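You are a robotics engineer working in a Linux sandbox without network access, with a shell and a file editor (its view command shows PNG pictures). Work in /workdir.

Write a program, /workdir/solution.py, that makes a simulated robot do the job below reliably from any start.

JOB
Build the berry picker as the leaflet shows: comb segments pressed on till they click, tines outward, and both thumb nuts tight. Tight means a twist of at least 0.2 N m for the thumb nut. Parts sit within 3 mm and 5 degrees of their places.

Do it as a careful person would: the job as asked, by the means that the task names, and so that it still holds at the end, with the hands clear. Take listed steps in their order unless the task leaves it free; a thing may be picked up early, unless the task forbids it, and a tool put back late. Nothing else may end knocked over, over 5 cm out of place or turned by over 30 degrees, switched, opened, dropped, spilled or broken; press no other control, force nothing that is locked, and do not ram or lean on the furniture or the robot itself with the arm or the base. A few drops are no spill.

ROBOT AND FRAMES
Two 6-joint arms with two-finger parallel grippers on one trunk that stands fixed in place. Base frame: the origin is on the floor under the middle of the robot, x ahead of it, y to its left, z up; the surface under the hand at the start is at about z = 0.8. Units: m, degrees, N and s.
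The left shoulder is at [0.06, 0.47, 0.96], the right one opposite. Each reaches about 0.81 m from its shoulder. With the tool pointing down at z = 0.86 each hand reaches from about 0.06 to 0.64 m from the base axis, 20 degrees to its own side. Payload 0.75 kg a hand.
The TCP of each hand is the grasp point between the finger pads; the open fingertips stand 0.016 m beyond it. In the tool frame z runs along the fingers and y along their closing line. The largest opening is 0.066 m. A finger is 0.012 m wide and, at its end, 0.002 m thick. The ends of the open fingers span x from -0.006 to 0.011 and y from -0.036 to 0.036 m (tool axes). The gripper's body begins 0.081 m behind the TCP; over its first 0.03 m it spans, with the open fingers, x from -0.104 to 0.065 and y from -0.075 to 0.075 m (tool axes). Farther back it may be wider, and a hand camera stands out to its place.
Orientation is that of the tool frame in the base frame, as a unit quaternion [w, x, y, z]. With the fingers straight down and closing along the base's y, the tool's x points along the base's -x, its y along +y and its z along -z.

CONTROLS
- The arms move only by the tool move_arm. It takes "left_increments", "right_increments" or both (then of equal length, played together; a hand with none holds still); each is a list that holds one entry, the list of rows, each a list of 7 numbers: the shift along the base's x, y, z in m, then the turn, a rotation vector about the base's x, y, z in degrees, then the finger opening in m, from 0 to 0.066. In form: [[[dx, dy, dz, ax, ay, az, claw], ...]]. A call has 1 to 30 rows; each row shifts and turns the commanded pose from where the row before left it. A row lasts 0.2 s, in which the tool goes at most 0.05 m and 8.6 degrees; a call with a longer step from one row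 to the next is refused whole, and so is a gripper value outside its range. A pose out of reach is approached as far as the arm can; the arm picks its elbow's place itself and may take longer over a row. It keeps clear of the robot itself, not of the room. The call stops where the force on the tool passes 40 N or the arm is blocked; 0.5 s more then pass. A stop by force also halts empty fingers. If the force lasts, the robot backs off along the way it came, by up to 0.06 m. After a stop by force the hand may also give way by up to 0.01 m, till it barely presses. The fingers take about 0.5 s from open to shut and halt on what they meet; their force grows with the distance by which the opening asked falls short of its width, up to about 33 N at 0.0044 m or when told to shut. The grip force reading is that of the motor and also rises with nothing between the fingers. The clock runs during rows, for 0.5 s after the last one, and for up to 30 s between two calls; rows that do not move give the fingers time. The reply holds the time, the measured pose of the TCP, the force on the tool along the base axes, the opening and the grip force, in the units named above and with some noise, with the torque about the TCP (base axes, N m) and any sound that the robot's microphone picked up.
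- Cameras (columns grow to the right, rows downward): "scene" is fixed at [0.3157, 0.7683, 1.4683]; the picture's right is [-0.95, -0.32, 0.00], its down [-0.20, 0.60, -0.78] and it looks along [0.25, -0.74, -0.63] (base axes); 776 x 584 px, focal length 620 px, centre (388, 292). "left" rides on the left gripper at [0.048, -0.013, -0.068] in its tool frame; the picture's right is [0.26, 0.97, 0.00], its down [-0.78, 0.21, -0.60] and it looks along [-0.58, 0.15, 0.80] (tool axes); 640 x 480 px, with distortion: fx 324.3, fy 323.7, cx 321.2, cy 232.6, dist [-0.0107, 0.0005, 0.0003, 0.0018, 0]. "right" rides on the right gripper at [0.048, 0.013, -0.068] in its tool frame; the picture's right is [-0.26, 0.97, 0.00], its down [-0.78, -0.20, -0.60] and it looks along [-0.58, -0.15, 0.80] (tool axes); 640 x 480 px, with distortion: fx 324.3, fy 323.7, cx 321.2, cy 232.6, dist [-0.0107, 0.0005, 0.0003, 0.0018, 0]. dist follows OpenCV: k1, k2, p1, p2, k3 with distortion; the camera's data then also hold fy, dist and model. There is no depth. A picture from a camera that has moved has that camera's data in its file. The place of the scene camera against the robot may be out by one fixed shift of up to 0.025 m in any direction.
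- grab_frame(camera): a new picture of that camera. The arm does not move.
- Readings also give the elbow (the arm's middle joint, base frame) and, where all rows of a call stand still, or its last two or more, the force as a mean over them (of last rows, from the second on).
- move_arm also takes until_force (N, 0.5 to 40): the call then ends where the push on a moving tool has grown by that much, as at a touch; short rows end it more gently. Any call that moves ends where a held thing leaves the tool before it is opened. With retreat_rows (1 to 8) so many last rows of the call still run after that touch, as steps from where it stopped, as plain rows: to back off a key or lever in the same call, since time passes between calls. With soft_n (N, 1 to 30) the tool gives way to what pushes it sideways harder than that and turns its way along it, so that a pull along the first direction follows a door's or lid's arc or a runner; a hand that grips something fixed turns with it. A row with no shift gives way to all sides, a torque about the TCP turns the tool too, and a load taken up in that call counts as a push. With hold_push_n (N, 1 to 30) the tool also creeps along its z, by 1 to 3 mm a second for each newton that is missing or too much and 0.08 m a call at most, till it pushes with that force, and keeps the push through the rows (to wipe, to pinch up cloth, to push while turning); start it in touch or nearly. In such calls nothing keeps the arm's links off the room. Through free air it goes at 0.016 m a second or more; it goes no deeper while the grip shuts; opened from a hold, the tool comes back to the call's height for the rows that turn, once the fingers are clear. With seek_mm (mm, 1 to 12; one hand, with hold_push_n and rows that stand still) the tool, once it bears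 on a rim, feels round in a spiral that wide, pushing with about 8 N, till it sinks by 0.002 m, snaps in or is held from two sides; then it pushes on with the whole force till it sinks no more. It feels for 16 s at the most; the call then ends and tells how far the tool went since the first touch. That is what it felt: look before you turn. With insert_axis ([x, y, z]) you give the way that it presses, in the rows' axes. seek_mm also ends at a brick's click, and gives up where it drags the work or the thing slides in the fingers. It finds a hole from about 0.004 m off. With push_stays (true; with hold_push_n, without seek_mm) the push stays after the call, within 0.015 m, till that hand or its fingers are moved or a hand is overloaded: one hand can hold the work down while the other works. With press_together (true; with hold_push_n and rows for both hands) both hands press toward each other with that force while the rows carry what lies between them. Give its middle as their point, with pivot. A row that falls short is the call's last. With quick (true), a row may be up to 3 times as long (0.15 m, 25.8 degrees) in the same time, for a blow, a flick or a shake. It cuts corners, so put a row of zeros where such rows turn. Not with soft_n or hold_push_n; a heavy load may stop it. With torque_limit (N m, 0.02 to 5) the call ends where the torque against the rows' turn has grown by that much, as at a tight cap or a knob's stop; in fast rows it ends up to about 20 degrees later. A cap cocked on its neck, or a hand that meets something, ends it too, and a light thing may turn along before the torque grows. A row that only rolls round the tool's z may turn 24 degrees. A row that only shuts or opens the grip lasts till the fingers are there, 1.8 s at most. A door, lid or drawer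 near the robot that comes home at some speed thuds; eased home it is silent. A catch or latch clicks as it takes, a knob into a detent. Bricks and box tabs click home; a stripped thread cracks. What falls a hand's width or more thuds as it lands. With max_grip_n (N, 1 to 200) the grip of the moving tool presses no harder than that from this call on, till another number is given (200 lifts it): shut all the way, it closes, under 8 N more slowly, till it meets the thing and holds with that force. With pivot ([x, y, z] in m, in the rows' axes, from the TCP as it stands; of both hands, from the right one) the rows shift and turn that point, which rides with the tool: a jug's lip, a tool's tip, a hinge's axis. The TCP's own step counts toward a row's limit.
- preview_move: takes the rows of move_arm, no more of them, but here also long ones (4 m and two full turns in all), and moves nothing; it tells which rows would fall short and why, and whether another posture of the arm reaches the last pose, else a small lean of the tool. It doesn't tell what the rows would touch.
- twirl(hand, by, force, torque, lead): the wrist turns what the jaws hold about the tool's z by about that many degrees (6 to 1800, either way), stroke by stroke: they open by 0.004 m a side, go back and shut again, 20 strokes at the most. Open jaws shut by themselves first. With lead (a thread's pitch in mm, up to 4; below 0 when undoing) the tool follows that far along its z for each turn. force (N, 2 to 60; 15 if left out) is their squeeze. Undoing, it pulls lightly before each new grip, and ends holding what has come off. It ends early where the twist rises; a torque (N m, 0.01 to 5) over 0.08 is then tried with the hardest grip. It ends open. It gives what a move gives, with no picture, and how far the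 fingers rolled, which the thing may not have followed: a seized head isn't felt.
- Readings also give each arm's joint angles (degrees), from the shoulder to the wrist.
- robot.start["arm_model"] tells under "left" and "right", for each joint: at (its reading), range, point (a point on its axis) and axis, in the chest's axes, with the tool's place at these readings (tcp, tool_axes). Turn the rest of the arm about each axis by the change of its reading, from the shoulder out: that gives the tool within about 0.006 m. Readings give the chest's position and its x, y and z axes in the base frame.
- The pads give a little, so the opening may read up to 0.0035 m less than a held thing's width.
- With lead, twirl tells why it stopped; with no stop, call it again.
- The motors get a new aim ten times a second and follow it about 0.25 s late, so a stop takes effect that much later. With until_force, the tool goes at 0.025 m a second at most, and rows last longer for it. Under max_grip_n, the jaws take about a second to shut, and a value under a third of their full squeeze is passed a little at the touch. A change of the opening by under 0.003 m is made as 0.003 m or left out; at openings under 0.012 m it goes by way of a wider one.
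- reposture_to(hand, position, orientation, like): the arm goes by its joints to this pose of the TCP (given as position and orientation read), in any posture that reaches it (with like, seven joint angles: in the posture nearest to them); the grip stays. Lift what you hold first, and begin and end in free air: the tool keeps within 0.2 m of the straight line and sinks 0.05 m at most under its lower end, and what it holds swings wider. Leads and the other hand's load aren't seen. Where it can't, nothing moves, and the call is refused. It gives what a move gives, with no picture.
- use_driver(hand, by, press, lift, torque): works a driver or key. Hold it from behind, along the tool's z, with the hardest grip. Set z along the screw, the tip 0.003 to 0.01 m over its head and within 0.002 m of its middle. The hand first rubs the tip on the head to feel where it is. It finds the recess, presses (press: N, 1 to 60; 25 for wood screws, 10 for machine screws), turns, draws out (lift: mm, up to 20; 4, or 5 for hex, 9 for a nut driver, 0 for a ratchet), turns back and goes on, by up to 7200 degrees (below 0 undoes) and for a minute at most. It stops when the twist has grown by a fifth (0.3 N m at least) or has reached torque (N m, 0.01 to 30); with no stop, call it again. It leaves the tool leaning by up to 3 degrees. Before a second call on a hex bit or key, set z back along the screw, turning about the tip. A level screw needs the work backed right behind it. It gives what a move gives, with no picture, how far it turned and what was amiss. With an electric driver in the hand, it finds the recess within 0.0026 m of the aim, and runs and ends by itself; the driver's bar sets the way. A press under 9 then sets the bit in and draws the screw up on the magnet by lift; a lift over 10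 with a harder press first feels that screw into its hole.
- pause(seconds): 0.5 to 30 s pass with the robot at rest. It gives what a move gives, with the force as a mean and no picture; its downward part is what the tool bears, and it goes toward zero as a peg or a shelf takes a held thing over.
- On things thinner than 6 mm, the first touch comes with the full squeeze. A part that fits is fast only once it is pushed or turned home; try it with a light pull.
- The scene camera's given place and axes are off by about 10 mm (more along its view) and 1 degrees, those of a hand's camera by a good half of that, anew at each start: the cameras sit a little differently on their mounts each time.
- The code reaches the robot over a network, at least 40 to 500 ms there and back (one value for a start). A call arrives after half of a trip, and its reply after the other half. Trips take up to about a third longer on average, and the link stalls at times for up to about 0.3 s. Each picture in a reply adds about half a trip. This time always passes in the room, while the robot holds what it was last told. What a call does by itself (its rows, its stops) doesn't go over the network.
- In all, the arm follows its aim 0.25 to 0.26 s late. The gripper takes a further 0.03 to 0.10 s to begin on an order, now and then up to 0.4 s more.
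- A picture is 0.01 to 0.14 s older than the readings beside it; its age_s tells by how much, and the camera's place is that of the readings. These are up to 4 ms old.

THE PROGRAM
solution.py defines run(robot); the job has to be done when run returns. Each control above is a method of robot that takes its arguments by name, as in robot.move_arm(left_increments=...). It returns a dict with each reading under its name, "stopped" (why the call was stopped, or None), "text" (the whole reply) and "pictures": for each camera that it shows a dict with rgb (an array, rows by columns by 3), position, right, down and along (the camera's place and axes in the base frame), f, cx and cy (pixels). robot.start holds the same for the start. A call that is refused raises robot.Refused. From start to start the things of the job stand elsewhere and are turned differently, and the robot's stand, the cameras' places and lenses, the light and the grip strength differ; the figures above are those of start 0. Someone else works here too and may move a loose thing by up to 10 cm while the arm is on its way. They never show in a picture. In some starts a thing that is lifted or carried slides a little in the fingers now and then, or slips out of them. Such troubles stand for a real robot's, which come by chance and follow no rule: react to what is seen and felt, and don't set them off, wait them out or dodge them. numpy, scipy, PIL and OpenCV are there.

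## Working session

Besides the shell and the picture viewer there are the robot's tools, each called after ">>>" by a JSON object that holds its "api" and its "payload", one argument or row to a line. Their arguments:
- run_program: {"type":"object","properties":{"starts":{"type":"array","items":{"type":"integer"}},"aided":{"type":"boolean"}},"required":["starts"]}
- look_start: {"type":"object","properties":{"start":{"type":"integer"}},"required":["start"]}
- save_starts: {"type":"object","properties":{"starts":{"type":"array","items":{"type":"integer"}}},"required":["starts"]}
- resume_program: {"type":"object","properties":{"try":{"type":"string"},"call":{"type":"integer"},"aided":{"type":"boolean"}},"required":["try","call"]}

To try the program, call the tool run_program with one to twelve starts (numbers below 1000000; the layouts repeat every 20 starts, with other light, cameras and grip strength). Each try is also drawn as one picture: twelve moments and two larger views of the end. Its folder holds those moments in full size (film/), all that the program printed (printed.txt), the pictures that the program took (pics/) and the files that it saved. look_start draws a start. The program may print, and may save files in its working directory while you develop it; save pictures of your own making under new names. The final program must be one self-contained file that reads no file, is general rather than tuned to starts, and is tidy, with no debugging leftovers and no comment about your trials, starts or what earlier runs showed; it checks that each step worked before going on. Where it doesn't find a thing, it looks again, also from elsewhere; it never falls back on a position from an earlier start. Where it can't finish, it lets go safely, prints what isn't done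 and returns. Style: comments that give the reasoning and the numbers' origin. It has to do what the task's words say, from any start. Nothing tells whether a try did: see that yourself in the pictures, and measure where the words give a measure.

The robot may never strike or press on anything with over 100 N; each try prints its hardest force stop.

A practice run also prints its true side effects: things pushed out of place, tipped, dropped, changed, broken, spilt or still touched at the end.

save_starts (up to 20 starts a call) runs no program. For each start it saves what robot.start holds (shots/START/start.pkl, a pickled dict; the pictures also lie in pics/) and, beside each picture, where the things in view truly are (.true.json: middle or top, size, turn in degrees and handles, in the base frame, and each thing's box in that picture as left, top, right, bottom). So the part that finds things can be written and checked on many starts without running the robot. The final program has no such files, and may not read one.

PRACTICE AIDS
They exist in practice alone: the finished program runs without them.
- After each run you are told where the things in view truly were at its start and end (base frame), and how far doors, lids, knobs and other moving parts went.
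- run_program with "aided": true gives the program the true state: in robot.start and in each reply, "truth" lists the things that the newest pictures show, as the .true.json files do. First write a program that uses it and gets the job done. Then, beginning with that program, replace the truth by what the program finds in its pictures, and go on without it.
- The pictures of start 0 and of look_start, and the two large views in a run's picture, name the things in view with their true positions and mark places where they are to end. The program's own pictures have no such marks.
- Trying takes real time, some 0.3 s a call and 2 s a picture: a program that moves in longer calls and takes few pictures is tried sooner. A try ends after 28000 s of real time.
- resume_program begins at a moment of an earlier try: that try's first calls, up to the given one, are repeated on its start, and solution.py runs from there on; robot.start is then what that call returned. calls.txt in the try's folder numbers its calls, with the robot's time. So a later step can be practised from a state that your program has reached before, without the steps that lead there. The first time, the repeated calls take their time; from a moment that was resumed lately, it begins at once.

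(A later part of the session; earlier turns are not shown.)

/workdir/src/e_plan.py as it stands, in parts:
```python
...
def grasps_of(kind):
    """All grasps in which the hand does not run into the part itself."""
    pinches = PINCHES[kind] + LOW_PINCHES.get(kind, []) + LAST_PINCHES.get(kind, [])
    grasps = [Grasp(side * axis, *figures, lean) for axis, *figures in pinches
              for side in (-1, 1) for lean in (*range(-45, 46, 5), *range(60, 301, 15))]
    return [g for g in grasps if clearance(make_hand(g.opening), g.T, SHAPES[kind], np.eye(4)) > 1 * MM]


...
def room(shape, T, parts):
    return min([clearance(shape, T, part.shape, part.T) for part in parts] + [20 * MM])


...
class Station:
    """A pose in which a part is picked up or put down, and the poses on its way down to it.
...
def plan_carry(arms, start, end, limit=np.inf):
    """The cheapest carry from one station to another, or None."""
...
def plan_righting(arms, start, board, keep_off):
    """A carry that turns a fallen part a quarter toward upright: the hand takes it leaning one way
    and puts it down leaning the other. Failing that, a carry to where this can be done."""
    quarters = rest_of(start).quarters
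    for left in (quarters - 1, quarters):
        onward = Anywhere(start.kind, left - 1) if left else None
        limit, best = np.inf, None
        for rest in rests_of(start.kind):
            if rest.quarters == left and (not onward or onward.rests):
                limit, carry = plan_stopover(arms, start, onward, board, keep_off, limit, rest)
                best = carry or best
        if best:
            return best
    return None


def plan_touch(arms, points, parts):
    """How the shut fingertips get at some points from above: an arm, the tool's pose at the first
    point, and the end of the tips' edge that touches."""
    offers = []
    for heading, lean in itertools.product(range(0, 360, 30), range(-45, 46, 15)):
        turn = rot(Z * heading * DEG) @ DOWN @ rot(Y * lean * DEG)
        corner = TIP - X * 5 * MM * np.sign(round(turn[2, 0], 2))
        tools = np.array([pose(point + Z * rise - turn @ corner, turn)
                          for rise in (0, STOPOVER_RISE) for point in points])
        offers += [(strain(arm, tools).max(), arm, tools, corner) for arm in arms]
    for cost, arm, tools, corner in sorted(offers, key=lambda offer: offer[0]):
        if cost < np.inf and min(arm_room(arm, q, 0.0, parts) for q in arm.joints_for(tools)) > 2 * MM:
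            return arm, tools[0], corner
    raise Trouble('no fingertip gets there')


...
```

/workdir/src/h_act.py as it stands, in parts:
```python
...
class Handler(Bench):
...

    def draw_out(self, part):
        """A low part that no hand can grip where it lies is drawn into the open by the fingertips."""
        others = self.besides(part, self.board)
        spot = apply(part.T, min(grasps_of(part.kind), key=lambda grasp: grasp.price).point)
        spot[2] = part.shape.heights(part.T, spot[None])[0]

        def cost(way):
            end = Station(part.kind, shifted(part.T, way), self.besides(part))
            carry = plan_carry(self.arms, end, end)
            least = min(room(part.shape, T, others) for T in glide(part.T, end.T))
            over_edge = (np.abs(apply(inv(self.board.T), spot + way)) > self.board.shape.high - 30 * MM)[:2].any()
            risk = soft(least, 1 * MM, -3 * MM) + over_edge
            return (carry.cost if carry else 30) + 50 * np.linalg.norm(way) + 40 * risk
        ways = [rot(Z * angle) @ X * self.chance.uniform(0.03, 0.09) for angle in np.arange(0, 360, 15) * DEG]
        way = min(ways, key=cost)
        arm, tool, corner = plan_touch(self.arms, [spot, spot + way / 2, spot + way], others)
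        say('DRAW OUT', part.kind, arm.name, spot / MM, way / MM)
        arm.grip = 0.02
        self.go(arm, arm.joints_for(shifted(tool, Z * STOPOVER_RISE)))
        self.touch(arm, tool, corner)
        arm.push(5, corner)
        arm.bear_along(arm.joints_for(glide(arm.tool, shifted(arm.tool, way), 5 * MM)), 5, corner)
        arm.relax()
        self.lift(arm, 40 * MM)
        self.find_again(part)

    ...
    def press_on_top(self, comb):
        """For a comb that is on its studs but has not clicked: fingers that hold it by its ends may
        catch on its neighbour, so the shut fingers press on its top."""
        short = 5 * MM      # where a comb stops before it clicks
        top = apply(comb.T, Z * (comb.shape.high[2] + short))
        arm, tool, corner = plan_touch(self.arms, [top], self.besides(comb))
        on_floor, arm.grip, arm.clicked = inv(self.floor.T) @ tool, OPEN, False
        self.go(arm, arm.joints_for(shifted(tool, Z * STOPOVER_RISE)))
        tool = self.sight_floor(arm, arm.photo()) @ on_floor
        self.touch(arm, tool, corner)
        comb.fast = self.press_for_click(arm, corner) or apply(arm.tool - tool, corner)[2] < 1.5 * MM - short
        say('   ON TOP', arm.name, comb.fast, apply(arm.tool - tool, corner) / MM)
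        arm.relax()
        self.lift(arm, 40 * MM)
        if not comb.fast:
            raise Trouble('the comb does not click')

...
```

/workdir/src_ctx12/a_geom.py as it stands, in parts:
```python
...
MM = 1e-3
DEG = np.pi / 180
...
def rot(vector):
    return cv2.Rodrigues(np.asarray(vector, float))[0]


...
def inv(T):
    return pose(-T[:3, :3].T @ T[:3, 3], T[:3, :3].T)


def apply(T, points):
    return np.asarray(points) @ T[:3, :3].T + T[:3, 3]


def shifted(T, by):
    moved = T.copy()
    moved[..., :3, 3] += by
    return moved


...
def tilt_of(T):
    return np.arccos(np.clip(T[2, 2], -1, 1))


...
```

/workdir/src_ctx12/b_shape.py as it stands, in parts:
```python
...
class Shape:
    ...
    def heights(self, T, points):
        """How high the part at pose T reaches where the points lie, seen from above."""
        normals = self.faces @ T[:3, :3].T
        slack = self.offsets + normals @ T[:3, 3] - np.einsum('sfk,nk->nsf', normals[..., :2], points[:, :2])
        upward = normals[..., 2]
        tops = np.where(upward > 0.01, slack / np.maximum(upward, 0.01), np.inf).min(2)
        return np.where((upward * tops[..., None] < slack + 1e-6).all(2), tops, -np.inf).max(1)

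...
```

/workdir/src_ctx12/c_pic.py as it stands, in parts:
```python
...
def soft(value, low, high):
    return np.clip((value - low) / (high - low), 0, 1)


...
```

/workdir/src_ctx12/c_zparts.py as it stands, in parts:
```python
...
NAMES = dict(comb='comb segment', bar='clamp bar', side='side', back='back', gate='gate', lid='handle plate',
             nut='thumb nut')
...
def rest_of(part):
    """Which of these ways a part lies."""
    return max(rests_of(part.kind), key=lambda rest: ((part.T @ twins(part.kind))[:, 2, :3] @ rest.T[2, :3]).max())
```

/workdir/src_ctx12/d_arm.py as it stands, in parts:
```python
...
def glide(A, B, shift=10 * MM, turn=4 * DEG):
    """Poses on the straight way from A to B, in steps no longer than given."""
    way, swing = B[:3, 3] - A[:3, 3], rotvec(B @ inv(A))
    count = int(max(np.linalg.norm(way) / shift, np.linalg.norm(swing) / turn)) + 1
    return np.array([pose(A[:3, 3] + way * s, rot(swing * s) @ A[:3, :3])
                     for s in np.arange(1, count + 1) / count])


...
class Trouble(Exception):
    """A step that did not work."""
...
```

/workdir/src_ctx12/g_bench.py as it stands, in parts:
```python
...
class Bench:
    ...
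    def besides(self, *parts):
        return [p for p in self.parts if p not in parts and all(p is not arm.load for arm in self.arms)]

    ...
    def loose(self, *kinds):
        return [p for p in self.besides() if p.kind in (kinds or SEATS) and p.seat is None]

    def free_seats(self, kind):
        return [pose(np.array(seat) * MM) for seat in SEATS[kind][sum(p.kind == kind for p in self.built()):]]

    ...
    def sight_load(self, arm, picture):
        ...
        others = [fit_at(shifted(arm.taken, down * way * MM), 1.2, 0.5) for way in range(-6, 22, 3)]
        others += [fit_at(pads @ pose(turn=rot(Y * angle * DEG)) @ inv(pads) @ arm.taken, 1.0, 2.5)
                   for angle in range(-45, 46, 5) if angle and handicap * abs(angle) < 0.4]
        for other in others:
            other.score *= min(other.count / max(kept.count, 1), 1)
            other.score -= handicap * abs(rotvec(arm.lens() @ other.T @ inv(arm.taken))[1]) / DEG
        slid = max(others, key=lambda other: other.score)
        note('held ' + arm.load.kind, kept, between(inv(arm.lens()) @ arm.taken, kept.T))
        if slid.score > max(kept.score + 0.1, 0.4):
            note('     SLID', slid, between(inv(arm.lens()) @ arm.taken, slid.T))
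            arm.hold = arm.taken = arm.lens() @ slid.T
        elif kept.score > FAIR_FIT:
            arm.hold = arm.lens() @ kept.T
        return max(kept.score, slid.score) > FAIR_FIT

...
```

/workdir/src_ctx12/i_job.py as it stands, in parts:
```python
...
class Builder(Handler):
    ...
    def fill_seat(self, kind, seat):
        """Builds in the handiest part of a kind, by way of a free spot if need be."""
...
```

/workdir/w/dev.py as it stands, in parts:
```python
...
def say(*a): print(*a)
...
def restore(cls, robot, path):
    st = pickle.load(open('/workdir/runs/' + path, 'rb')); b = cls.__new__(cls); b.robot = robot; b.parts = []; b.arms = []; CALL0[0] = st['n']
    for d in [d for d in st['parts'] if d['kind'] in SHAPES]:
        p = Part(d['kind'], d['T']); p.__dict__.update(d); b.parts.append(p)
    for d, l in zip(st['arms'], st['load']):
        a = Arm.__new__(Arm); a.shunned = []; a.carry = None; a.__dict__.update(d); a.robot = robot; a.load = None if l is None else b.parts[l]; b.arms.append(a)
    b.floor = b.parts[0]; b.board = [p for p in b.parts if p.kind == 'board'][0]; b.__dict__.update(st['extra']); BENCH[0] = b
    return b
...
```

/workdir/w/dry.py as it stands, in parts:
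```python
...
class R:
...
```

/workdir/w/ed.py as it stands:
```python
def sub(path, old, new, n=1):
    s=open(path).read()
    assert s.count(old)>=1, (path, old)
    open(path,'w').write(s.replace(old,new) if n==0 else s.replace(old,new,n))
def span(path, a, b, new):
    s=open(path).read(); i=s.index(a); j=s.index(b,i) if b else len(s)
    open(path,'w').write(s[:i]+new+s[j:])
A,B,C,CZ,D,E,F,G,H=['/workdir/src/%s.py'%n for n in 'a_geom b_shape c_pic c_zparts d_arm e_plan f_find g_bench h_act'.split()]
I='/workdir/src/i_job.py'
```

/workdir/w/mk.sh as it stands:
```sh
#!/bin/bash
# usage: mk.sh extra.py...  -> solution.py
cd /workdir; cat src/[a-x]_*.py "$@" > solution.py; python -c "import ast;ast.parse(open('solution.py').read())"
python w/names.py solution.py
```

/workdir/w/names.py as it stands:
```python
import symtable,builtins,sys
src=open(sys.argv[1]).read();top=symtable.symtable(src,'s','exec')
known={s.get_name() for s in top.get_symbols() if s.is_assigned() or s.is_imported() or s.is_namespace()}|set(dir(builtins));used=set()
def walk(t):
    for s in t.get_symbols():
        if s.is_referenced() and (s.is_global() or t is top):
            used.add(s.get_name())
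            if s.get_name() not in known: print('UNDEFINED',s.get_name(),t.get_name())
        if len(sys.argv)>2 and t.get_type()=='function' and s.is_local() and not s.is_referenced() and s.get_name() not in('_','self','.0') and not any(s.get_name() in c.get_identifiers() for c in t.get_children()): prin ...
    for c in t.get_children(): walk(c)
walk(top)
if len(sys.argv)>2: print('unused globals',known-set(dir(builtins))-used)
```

```bash
cd /workdir && grep -h "SLID" runs/03*_start*/log.txt | awk '{print $4}' | cut -d/ -f1 | sort | uniq -c | sort -k2.2n | head -12; grep -n "firm" src/*.py; grep -n -B12 -A40 "RESULT 0 10 TROUBLE" runs/042_start172/log.txt | cut -c1-200 | grep -v cand | head -70
```

```text
      1 n103
      1 n106
      1 n109
      1 n114
      1 n116
      1 n117
      1 n119
      1 n121
      1 n123
      1 n132
      1 n142
      1 n148
src/c_pic.py:118:    count is the number of these points, and firm that of those which are not on tines."""
src/c_pic.py:122:        self.count, self.firm = len(stuff), np.sum(stuff != TINE)
src/g_bench.py:90:        if found.score > FAIR_FIT - 0.05 * agreed and found.firm >= 40:
src/g_bench.py:93:        elif found.firm >= 100:
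src/g_bench.py:245:    def confirm(self, pictures, shape, T, leave_out=(), doubt=3.0):
src/g_bench.py:299:                score, T = self.confirm(overhead.pictures, SHAPES[kind], guess @ rest.T)
src/g_bench.py:301:                    again = self.confirm(overhead.pictures, SHAPES[kind], T, doubt=6.0)
src/g_bench.py:319:                score, T = self.confirm(pictures, SHAPES[kind], guess, doubt=1.0)
src/g_bench.py:391:            score, part.T = self.confirm(pictures, part.shape, part.T, [part])
src/g_bench.py:399:        finds = [self.confirm(pictures, shape, T, [self.floor, *self.built()]) for T in [self.floor.T, *guesses]]
94-CHECKPOINT 40 ready 04:37:19 cpu 36 t 44.8 81.5
95-carry comb left 11.9 lean 10 [-0.04  0.11 -0.  ] [0.01 0.12 0.  ]
96-  [pic 18 call 43]
97-   fit comb 0.48 n84/151 [-0.2 -0.3  0.   0.   0.   0.2]
98-  [pic 19 call 45]
99-   fit comb 0.54 n88/150 [ 0.4 -0.1 -0.3 -0.   0.  -0.3]
100-   hover [-0.28  0.09 -1.54  0.09 -0.41  0.16]
101-   at part [-0.22  0.   -0.56  0.16  0.07  0.06]
102-   gap 0.0114 0.012
103-  [pic 20 call 52]
104-   fit held comb 0.69 n21/64 [-0.2  0.  -0.1 -0.   0.   0.1]
105-STOPPED time_s: 130.8 | stopped in row 5 (left hand): the held thing left the tool; the commanded pose is now the measured one [3.7, -4.0, 1.3]
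106:RESULT 0 10 TROUBLE the comb segment has slipped out of the fingers
107-TRUE [('bar', 2.0, -172.0, 14.0, -77.0, 0), ('side', 80.0, 280.0, 37.0, -90.0, 0), ('side', 80.0, 220.0, 37.0, -90.0, 0), ('back', 130.0, -250.0, 37.0, -90.0, 0), ('gate', 80.0, -250.0, 32.0, -90.
108-CHECKPOINT 55 trouble 04:37:47 cpu 38 t 131.6 113.8
109-  [pic 21 call 58]
110-  [pic 22 call 60]
111-  [pic 23 call 62]
118-found comb 0.85 [-58. 103.  -0.] 17 0
119-      no comb 0.73 [-58. 103.  -0.] 16 0
120-      no comb 0.72 [-60. 111.   8.] 19 90
121-      no comb 0.69 [-55.  94.   8.] 18 90
122-      no comb 0.66 [-57. 103.  18.] -162 179
123-      no comb 0.53 [-58. 102.  18.] -159 178
124-  [pic 24 call 64]
125-  [pic 25 call 67]
130-found comb 0.85 [-58. 102.  -0.] 16 0
131-      no comb 0.80 [-60. 110.   7.] 14 92
132-      no comb 0.75 [-56.  93.   7.] 17 88
133-      no comb 0.73 [-58. 102.  16.] -160 178
134-carry comb left 12.2 lean 5 [ 0.02  0.16 -0.  ] [0.07 0.12 0.  ]
135-  [pic 26 call 70]
136-   fit comb 0.49 n47/123 [ 0.1 -0.1  0.1  0.   0.1 -3.1]
137-  [pic 27 call 72]
138-   fit comb 0.48 n46/122 [ 0.2 -0.3 -0.  -0.   0.2 -0.1]
139-   hover [ 0.51  0.92 -1.7  -0.12  0.21 -0.12]
140-   at part [-0.16 -0.8  -0.17  0.05  0.02  0.29]
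141-   gap 0.0114 0.012
142-  [pic 28 call 79]
143-   fit held comb 0.56 n16/59 [-0.4 -0.2  0.1  0.  -0.  -0.2]
144-  [pic 29 call 81]
145-   fit held comb 0.53 n16/59 [-0.4 -0.2  0.1  0.  -0.1 -0.2]
146-   put down [ 2.57  1.   -3.46 -0.46  0.72 -0.07]
```

```bash
cd /workdir && grep -h "SLID" runs/03*_start*/log.txt | awk '{print $4}' | cut -d/ -f1 | tr -d n | sort -n | head -5 | paste -sd' '; cat runs/03[1-9]_start*/log.txt runs/04[01]_start*/printed.txt | grep "Trying again" | sort | uniq -c | sort -rn; ls -d runs/03[1-9]_start* runs/04[01]_start* | cut -c6-8 | uniq -c | paste -sd' '
```

```text
28 30 30 30 31
     41 Trying again: the gate is not to be made out
     18 Trying again: no fingertip gets there
     16 Trying again: the comb has slipped out of the fingers
     14 Trying again: the comb is not where it was
     14 Trying again: the comb is held up on its way in
     13 Trying again: the side has slipped out of the fingers
     11 Trying again: the floor is not where it was
     10 Trying again: the gate sits too crooked in the fingers
      8 Trying again: the floor has turned with the nut
      7 Trying again: the gate hangs off the middle
      6 Trying again: the gate has slipped out of the fingers
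      6 Trying again: the gate does not go on
      6 Trying again: the bar has slipped out of the fingers
      6 Trying again: no back can be brought to its place
      5 Trying again: the side is held up on its way in
      5 Trying again: the right arm was stopped on its way
      5 Trying again: the nut has slipped out of the fingers
      4 Trying again: the nut is not where it was
      4 Trying again: the lid has slipped out of the fingers
      4 Trying again: the left arm was stopped on its way
      4 Trying again: the back has slipped out of the fingers
      3 Trying again: the side does not go on
      3 Trying again: the lid is not where it was
      3 Trying again: the comb is not met by the fingers as it should be
      3 Trying again: the bar sits too crooked in the fingers
      3 Trying again: the bar does not go on
      2 Trying again: the thumb nut is not where it was
      2 Trying again: the thumb nut has slipped out of the fingers
      2 Trying again: the side sits too crooked in the fingers
      2 Trying again: the side is not where it was
      2 Trying again: the side does not go home
      2 Trying again: the handle plate has slipped out of the fingers
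      2 Trying again: the gate is not between the fingers
      2 Trying again: the comb segment is not where it was
      2 Trying again: the bar is held up on its way in
      2 Trying again: the back is not to be seen in the fingers
      1 Trying again: the side is not to be seen in the fingers
      1 Trying again: the lid is not to be seen in the fingers
      1 Trying again: the handle plate is not where it was
      1 Trying again: the gate does not sit in its place
      1 Trying again: the comb does not go on
      1 Trying again: the bar does not sit in its place
      1 Trying again: the back does not go home
     12 031      12 032       1 033       1 034      12 035      12 036      12 037      12 038       1 039      12 040      12 041
```

```bash
cd /workdir && grep -c "no fingertip" runs/03[1-9]_start*/log.txt | grep -v ":0"; grep -c "no back can" runs/03[1-9]_start*/log.txt | grep -v ":0";  grep -c "was stopped on its way" runs/03[1-9]_start*/log.txt runs/04[01]*/printed.txt | grep -v ":0"; for f in $(grep -l "no fingertip\|no back can" runs/03[1-9]_start*/log.txt); do echo == $f; grep -E "Trying|DROPPED|^TRUE|^found|DRAW|END|ALL DONE" $f | tail -22 | cut -c1-420 | uniq | head -14; done
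```

```text
runs/036_start100/log.txt:6
runs/036_start110/log.txt:3
runs/037_start130/log.txt:6
runs/036_start103/log.txt:4
runs/036_start106/log.txt:1
runs/036_start108/log.txt:2
runs/037_start124/log.txt:1
runs/038_start146/log.txt:1
== runs/036_start100/log.txt
found comb 0.94 [-110.  238.   -0.] 168 0
found lid 0.93 [ -98. -289.   -1.] 127 0
found comb 0.91 [-141.  339.   -0.] -151 0
found comb 0.91 [ -84. -119.   -0.] 178 0
found comb 0.88 [ 33. 137.  -0.] -7 0
found gate 0.87 [  83. -237.    6.] 0 1
found side 0.86 [ 33. 128.   6.] -2 90
found comb 0.83 [-166.  125.   -0.] 169 0
found comb 0.73 [-14. 343.  -0.] -158 0
DRAW OUT side left [34.78 96.54 12.76] [-28.4  49.2   0. ]
found side 0.91 [ 29. 133.   6.] -2 89
found side 0.91 [ 29. 133.   6.] -2 90
DRAW OUT side left [ 30.39 102.32  12.99] [20.6  35.68  0.  ]
found side 0.86 [ 29. 135.   6.] -2 89
== runs/036_start110/log.txt
found comb 0.90 [-42. 208.  -0.] 0 0
found comb 0.90 [-42. 304.  -0.] 0 0
found comb 0.87 [  8. 182.  -0.] 85 0
found comb 0.86 [-47. 268.  -0.] 20 0
found comb 0.85 [-101.  106.   -0.] -20 0
found lid 0.83 [-111. -371.   -0.] 75 0
found gate 0.79 [  75. -250.   29.] -179 121
DRAW OUT gate right [  34.42 -250.09    7.99] [ 0.   57.93  0.  ]
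found gate 0.81 [  89. -212.    2.] -179 88
found gate 0.69 [  90. -212.    4.] -180 90
Trying again: no fingertip gets there
TRUE [('bar', 10.0, -270.0, 14.0, -90.0, 0), ('side', -23.0, -68.0, 41.0, -90.0, 0), ('side', -24.0, 56.0, 41.0, -91.0, 0), ('back', 130.0, -250.0, 37.0, -90.0, 0), ('gate', 57.0, -213.0, 19.0, -90.0, 132), ('lid', -112.0, -371.0, 25.0, 165.0, 0), ('comb', -83.0, 255.0, 9.0, -70.0, 0), ('comb', -81.0, 304.0, 9.0, -90.0, 0), ('comb', -138.0, 119.0, 9.0, -110.0, 0), ('comb', -81.0, 208.0, 9.0, -90.0, 0), ('comb', 24.0,
DRAW OUT gate right [  41.62 -212.11    8.36] [-14.67  54.74   0.  ]
found gate 0.75 [  84. -178.    2.] 179 88
== runs/037_start130/log.txt
found lid 0.82 [-112. -371.   -0.] 75 0
found nut 1.11 [-100. -119.   -0.] 9 0
found nut 1.09 [-163. -200.   -0.] 9 0
found lid 0.86 [-111. -372.   -0.] 76 0
found gate 0.85 [  80. -250.    6.] 0 0
Trying again: no back can be brought to its place
TRUE [('bar', -75.0, -9.0, 24.0, -89.0, 0), ('side', -23.0, 53.0, 41.0, -89.0, 0), ('side', -21.0, -69.0, 41.0, -89.0, 0), ('gate', 79.0, -250.0, 32.0, -90.0, 0), ('lid', -112.0, -371.0, 25.0, 165.0, 0), ('comb', -115.0, 17.0, 19.0, -89.0, 0), ('comb', -114.0, -19.0, 19.0, -89.0, 0), ('comb', -115.0, 35.0, 19.0, -89.0, 0), ('comb', -114.0, -1.0, 19.0, -89.0, 0), ('comb', -114.0, -37.0, 19.0, -89.0, 0), ('comb', -113.
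Trying again: no back can be brought to its place
TRUE [('bar', -75.0, -9.0, 24.0, -89.0, 0), ('side', -23.0, 53.0, 41.0, -89.0, 0), ('side', -21.0, -69.0, 41.0, -89.0, 0), ('gate', 79.0, -250.0, 32.0, -90.0, 0), ('lid', -112.0, -371.0, 25.0, 165.0, 0), ('comb', -115.0, 17.0, 19.0, -89.0, 0), ('comb', -114.0, -19.0, 19.0, -89.0, 0), ('comb', -115.0, 35.0, 19.0, -89.0, 0), ('comb', -114.0, -1.0, 19.0, -89.0, 0), ('comb', -114.0, -37.0, 19.0, -89.0, 0), ('comb', -113.
Trying again: no back can be brought to its place
TRUE [('bar', -75.0, -9.0, 24.0, -89.0, 0), ('side', -23.0, 53.0, 41.0, -89.0, 0), ('side', -21.0, -69.0, 41.0, -89.0, 0), ('gate', 79.0, -250.0, 32.0, -90.0, 0), ('lid', -112.0, -371.0, 25.0, 165.0, 0), ('comb', -115.0, 17.0, 19.0, -89.0, 0), ('comb', -114.0, -19.0, 19.0, -89.0, 0), ('comb', -115.0, 35.0, 19.0, -89.0, 0), ('comb', -114.0, -1.0, 19.0, -89.0, 0), ('comb', -114.0, -37.0, 19.0, -89.0, 0), ('comb', -113.
found nut 1.13 [-163. -200.    0.] 9 0
found nut 1.02 [-100. -119.   -0.] 9 0
found lid 0.85 [-112. -371.   -0.] 75 0
```

```bash
cd /workdir && ls runs/036_start100 runs/037_start130 | paste -sd' '; grep -E "Trying|DROPPED|^TRUE|^found side|DRAW|END|ALL DONE|^carry|TIDY" runs/036_start100/log.txt | cut -c1-200 | head -40; grep -E "Trying|DROPPED|^TRUE|^found back|DRAW|END|ALL DONE|^carry back|TIDY" runs/037_start130/log.txt | cut -c1-260 | head; cat w/r13.py
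```

```text
runs/036_start100: calls.txt ck_170.pkl ck_200.pkl ck_344.pkl ck_358.pkl ck_41.pkl ck_519.pkl ck_520.pkl ck_522.pkl ck_524.pkl ck_629.pkl ck_631.pkl ck_633.pkl ck_74.pkl film film.png log.txt pics pics00.pkl pics01.pkl pics02.pkl pics03.pkl pics04.pkl printed.txt solution.py  runs/037_start130: calls.txt ck_127.pkl ck_151.pkl ck_184.pkl ck_209.pkl ck_236.pkl ck_267.pkl ck_301.pkl ck_353.pkl ck_388.pkl ck_41.pkl ck_434.pkl ck_453.pkl ck_508.pkl ck_529.pkl ck_549.pkl ck_603.pkl ck_87.pkl ck_92.pkl film film.png log.txt pics pics00.pkl pics01.pkl pics02.pkl pics03.pkl pics04.pkl printed.txt solution.py
found side 0.93 [ 80. 219.   6.] 0 0
found side 0.78 [ 80. 279.   6.] 0 1
TIDY
carry comb right 0.0 lean 0 [-0.09 -0.02 -0.  ] [-0.09 -0.12  0.  ]
carry side left 1.1 lean 15 [0.08 0.22 0.01] [0.   0.06 0.01]
DROPPED ON PURPOSE
Trying again: the side has slipped out of the fingers
TRUE [('bar', 10.0, -270.0, 14.0, -90.0, 0), ('side', 80.0, 280.0, 37.0, -90.0, 0), ('side', 28.0, 80.0, 43.0, -127.0, 34), ('back', 130.0, -250.0, 37.0, -90.0, 0), ('gate', 80.0, -250.0, 32.0, -90.0,
carry side left 1.2 lean -15 [0.08 0.28 0.01] [0.   0.06 0.01]
Trying again: the side does not go on
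TRUE [('bar', 10.0, -270.0, 14.0, -90.0, 0), ('side', 1.0, 56.0, 52.0, -90.0, 1), ('side', 31.0, 95.0, 11.0, -95.0, 80), ('back', 130.0, -250.0, 37.0, -90.0, 0), ('gate', 80.0, -250.0, 32.0, -90.0, 0)
found side 0.92 [-56. 285.   0.] 0 0
found side 0.89 [-56. 285.   0.] 0 0
found side 1.04 [-56. 285.  -0.] 0 0
found side 1.00 [-56. 285.  -0.] 0 0
carry side left 3.6 lean -10 [-0.06  0.29 -0.  ] [0.   0.06 0.01]
Trying again: the side is not where it was
TRUE [('bar', 10.0, -270.0, 14.0, -90.0, 0), ('side', -55.0, 285.0, 31.0, -90.0, 0), ('side', 31.0, 96.0, 11.0, -95.0, 80), ('back', 130.0, -250.0, 37.0, -90.0, 0), ('gate', 80.0, -250.0, 32.0, -90.0,
found side 0.73 [ 34. 127.   7.] -4 81
found side 0.78 [ 34. 127.   6.] -4 80
found side 0.97 [-56. 285.  -0.] 0 0
found side 0.79 [ 34. 127.   7.] -4 81
found side 1.07 [-55. 285.   0.] 0 0
found side 0.78 [ 34. 127.   7.] -4 81
carry side left 3.3 lean 10 [-0.06  0.29  0.  ] [0.   0.06 0.01]
carry back right 0.8 lean 10 [ 0.13 -0.25  0.01] [-0.13 -0.15  0.  ]
DROPPED ON PURPOSE
Trying again: the back has slipped out of the fingers
TRUE [('bar', 10.0, -270.0, 14.0, -90.0, 0), ('side', 0.0, 55.0, 41.0, -90.0, 0), ('side', 32.0, 96.0, 11.0, -94.0, 81), ('back', 88.0, -338.0, 15.0, 49.0, 98), ('gate', 80.0, -244.0, 32.0, -89.0, 0),
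TIDY
carry back right 4.9 lean 150 [ 0.11 -0.36  0.01] [ 0.14 -0.08  0.01]
TIDY
carry back right 5.1 lean -25 [ 0.14 -0.08  0.01] [ 0.12 -0.08  0.01]
TIDY
carry back right 10.1 lean 135 [ 0.12 -0.08  0.01] [ 0.15 -0.17  0.05]
TIDY
carry back right 8.6 lean 45 [ 0.15 -0.17  0.05] [ 0.15 -0.15  0.  ]
carry back right 2.9 lean 20 [ 0.15 -0.15  0.  ] [-0.13 -0.15  0.  ]
carry back left 5.8 lean -30 [-0.13 -0.15  0.  ] [ 0.06 -0.01  0.01]
Trying again: no fingertip gets there
found back 1.11 [ 130. -250.    6.] 0 0
TIDY
Trying again: the comb is not where it was
TRUE [('bar', 10.0, -270.0, 14.0, -90.0, 0), ('side', 80.0, 280.0, 37.0, -90.0, 0), ('side', 80.0, 220.0, 37.0, -90.0, 0), ('back', 130.0, -250.0, 37.0, -90.0, 0), ('gate', 80.0, -250.0, 32.0, -90.0, 0), ('lid', -112.0, -371.0, 25.0, 165.0, 0), ('comb', -83.0,
carry back right 1.1 lean 10 [ 0.13 -0.25  0.01] [-0.14 -0.14  0.  ]
carry back left 3.0 lean 20 [-0.14 -0.14  0.  ] [ 0.04 -0.01  0.01]
Trying again: the back has slipped out of the fingers
TRUE [('bar', -75.0, -9.0, 24.0, -89.0, 0), ('side', -23.0, 53.0, 41.0, -89.0, 0), ('side', -21.0, -69.0, 41.0, -89.0, 0), ('back', -213.0, -128.0, -784.0, 98.0, 1), ('gate', 79.0, -250.0, 32.0, -90.0, 0), ('lid', -112.0, -371.0, 25.0, 165.0, 0), ('comb', -115
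Trying again: no back can be brought to its place
TRUE [('bar', -75.0, -9.0, 24.0, -89.0, 0), ('side', -23.0, 53.0, 41.0, -89.0, 0), ('side', -21.0, -69.0, 41.0, -89.0, 0), ('gate', 79.0, -250.0, 32.0, -90.0, 0), ('lid', -112.0, -371.0, 25.0, 165.0, 0), ('comb', -115.0, 17.0, 19.0, -89.0, 0), ('comb', -114.0,


PLANS = ['comb! comb! bar! comb! nut!', 'side! back! side! bar!', 'side side gate! lid! nut!']
class Dropper(Builder):
    want = None
    def take_hold(s, part, carry):
        Builder.take_hold(s, part, carry)
        if s.want == part.kind:
            s.want = None; s.robot.drop = [carry.arm.name, int(s.dice.integers(4, 19)), round(carry.arm.gap + .01, 3)]; print('WILL DROP', s.robot.drop)

@quiet
def run(robot):
    robot = Tap(robot); n = int(os.getcwd().split('start')[-1])
    try:
        if robot.start['time_s'] > 0: b = auto_restore(Dropper, robot)
        else:
            b = BENCH[0] = Dropper(robot); print(time.strftime('%H:%M:%S'))
            b.get_ready(); b.dice = np.random.default_rng(n); b.todo = PLANS[n % 3].split()
            robot.grab_frame(camera='scene'); b.truth0 = robot.truth_now
            b.F = [F for c in robot.calls for F in truths(c['r'].get('truth') or [], 'picker floor')][0]
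            checkpoint(b, 'ready')
        while b.todo and len(robot.calls) < 600:
            kind = b.todo[0].strip('!'); b.want = kind if '!' in b.todo[0] else b.want; b.todo[0] = kind; b.troubles = 2
            count = len(b.built()); print('STEP', kind)
            b.persist(lambda: len(b.built()) > count, b.fill_seat, kind, b.free_seats(kind)[0])
            b.todo.pop(0); report(b); checkpoint(b, kind)
        print('ALL DONE' if not b.todo else 'LEFT %s' % b.todo)
    except (Trouble, SystemExit) as e: print('END', e)
    b.hands_clear()
```

```bash
cd /workdir/w && python - <<'EOF'
from ed import *
sub(G,"if slid.score > max(kept.score + 0.1, 0.4):","if slid.score > max(kept.score + 0.1, 0.4) and slid.firm > 20:")
sub(E,'''    point, and the end of the tips' edge that touches."""''','''    point, and the end of the tips' edge that touches. None if they cannot."""''')
sub(E,"    raise Trouble('no fingertip gets there')\n","    return None\n")
span(H,"    def draw_out(self, part):","        say('DRAW OUT'",'''    def plan_drawing(self, part):
        """Which way to draw a part, and how the fingertips get on it: as near its middle as they can."""
        others, spots = self.besides(part, self.board), []
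        for grasp in sorted(grasps_of(part.kind), key=lambda grasp: grasp.price):
            spot = apply(part.T, grasp.point)
            spot[2] = part.shape.heights(part.T, spot[None])[0]
            if np.isfinite(spot[2]) and all(np.linalg.norm(spot - other) > 10 * MM for other in spots):
                spots.append(spot)

        def cost(way):
            end = Station(part.kind, shifted(part.T, way), self.besides(part))
            carry = plan_carry(self.arms, end, end)
            least = min(room(part.shape, T, others) for T in glide(part.T, end.T))
            from_edge = self.board.shape.high - np.abs(apply(inv(self.board.T), spots[0] + way))
            risk = soft(least, 1 * MM, -3 * MM) + (from_edge[:2].min() < 30 * MM)
            return (carry.cost if carry else 30) + 50 * np.linalg.norm(way) + 40 * risk
        ways = [rot(Z * angle) @ X * self.chance.uniform(0.03, 0.09) for angle in np.arange(0, 360, 15) * DEG]
        for way, spot in itertools.product(sorted(ways, key=cost)[:4], spots):
            touch = plan_touch(self.arms, [spot, spot + way / 2, spot + way], others)
            if touch:
                return way, touch
        raise Trouble('no finger gets at the %s' % NAMES[part.kind])

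    def draw_out(self, part):
        """A low part that no hand can grip where it lies is drawn into the open by the fingertips."""
        way, (arm, tool, corner) = self.plan_drawing(part)
''')
sub(H,"say('DRAW OUT', part.kind, arm.name, spot / MM, way / MM)","say('DRAW OUT', part.kind, arm.name, apply(tool, corner) / MM, way / MM)")
sub(H,"""        arm, tool, corner = plan_touch(self.arms, [top], self.besides(comb))
""","""        touch = plan_touch(self.arms, [top], self.besides(comb))
        if not touch:
            raise Trouble('no finger gets at the top of the comb')
        arm, tool, corner = touch
""")
EOF
cat > t70.py <<'EOF'
from dry import *
import glob
for f in sys.argv[1:]:
    r=R();b=restore(Dry,r,f);b.log=[];b.lifts=0;t0=time.time()
    for a in b.arms: a.q=a.park;a.shunned=[]
    for p in b.loose():
        p.lost=False
        if rest_of(p).quarters: print(f,p.kind,(p.T[:3,3]/MM).round(),round(tilt_of(p.T)/DEG));kind=p.kind
    for attempt in range(4):
        try: b.fill_seat(kind,b.free_seats(kind)[0]);break
        except Trouble as e:
            b.log.append('!!%s!!'%e)
            for a in b.arms: a.load=None
    print('   ',' '.join(b.log),[(p.T[:3,3]/MM).round() for p in b.loose(kind)],round(time.time()-t0),flush=True)
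EOF
timeout 550 python t70.py 036_start100/ck_520.pkl 036_start100/ck_631.pkl
```

```text
036_start100/ck_520.pkl side [ 34. 126.   6.] 81
    DRAW sdL9> sdL8> sdL3> sdR1 [drag 41] [] 4
036_start100/ck_631.pkl side [ 29. 135.   6.] 90
    DRAW sdL9> sdL8> sdL3> sdR1 [drag 41] [] 4
```

```bash
cd /workdir/w && sed -e "s/^PLANS = .*/PLANS = ['comb ' * 6 + s for s in ('bar side! side back! gate!', 'bar side side! back! gate!', 'bar! side! side back! gate!')]/" -e "s/len(robot.calls) < 600/len(robot.calls) < 1100/" -e "s/b.troubles = 2/b.troubles = 0/" r13.py > r16.py && head -4 r16.py && cd .. && w/mk.sh w/dev.py w/r16.py
```

```text
PLANS = ['comb ' * 6 + s for s in ('bar side! side back! gate!', 'bar side side! back! gate!', 'bar! side! side back! gate!')]
class Dropper(Builder):
```

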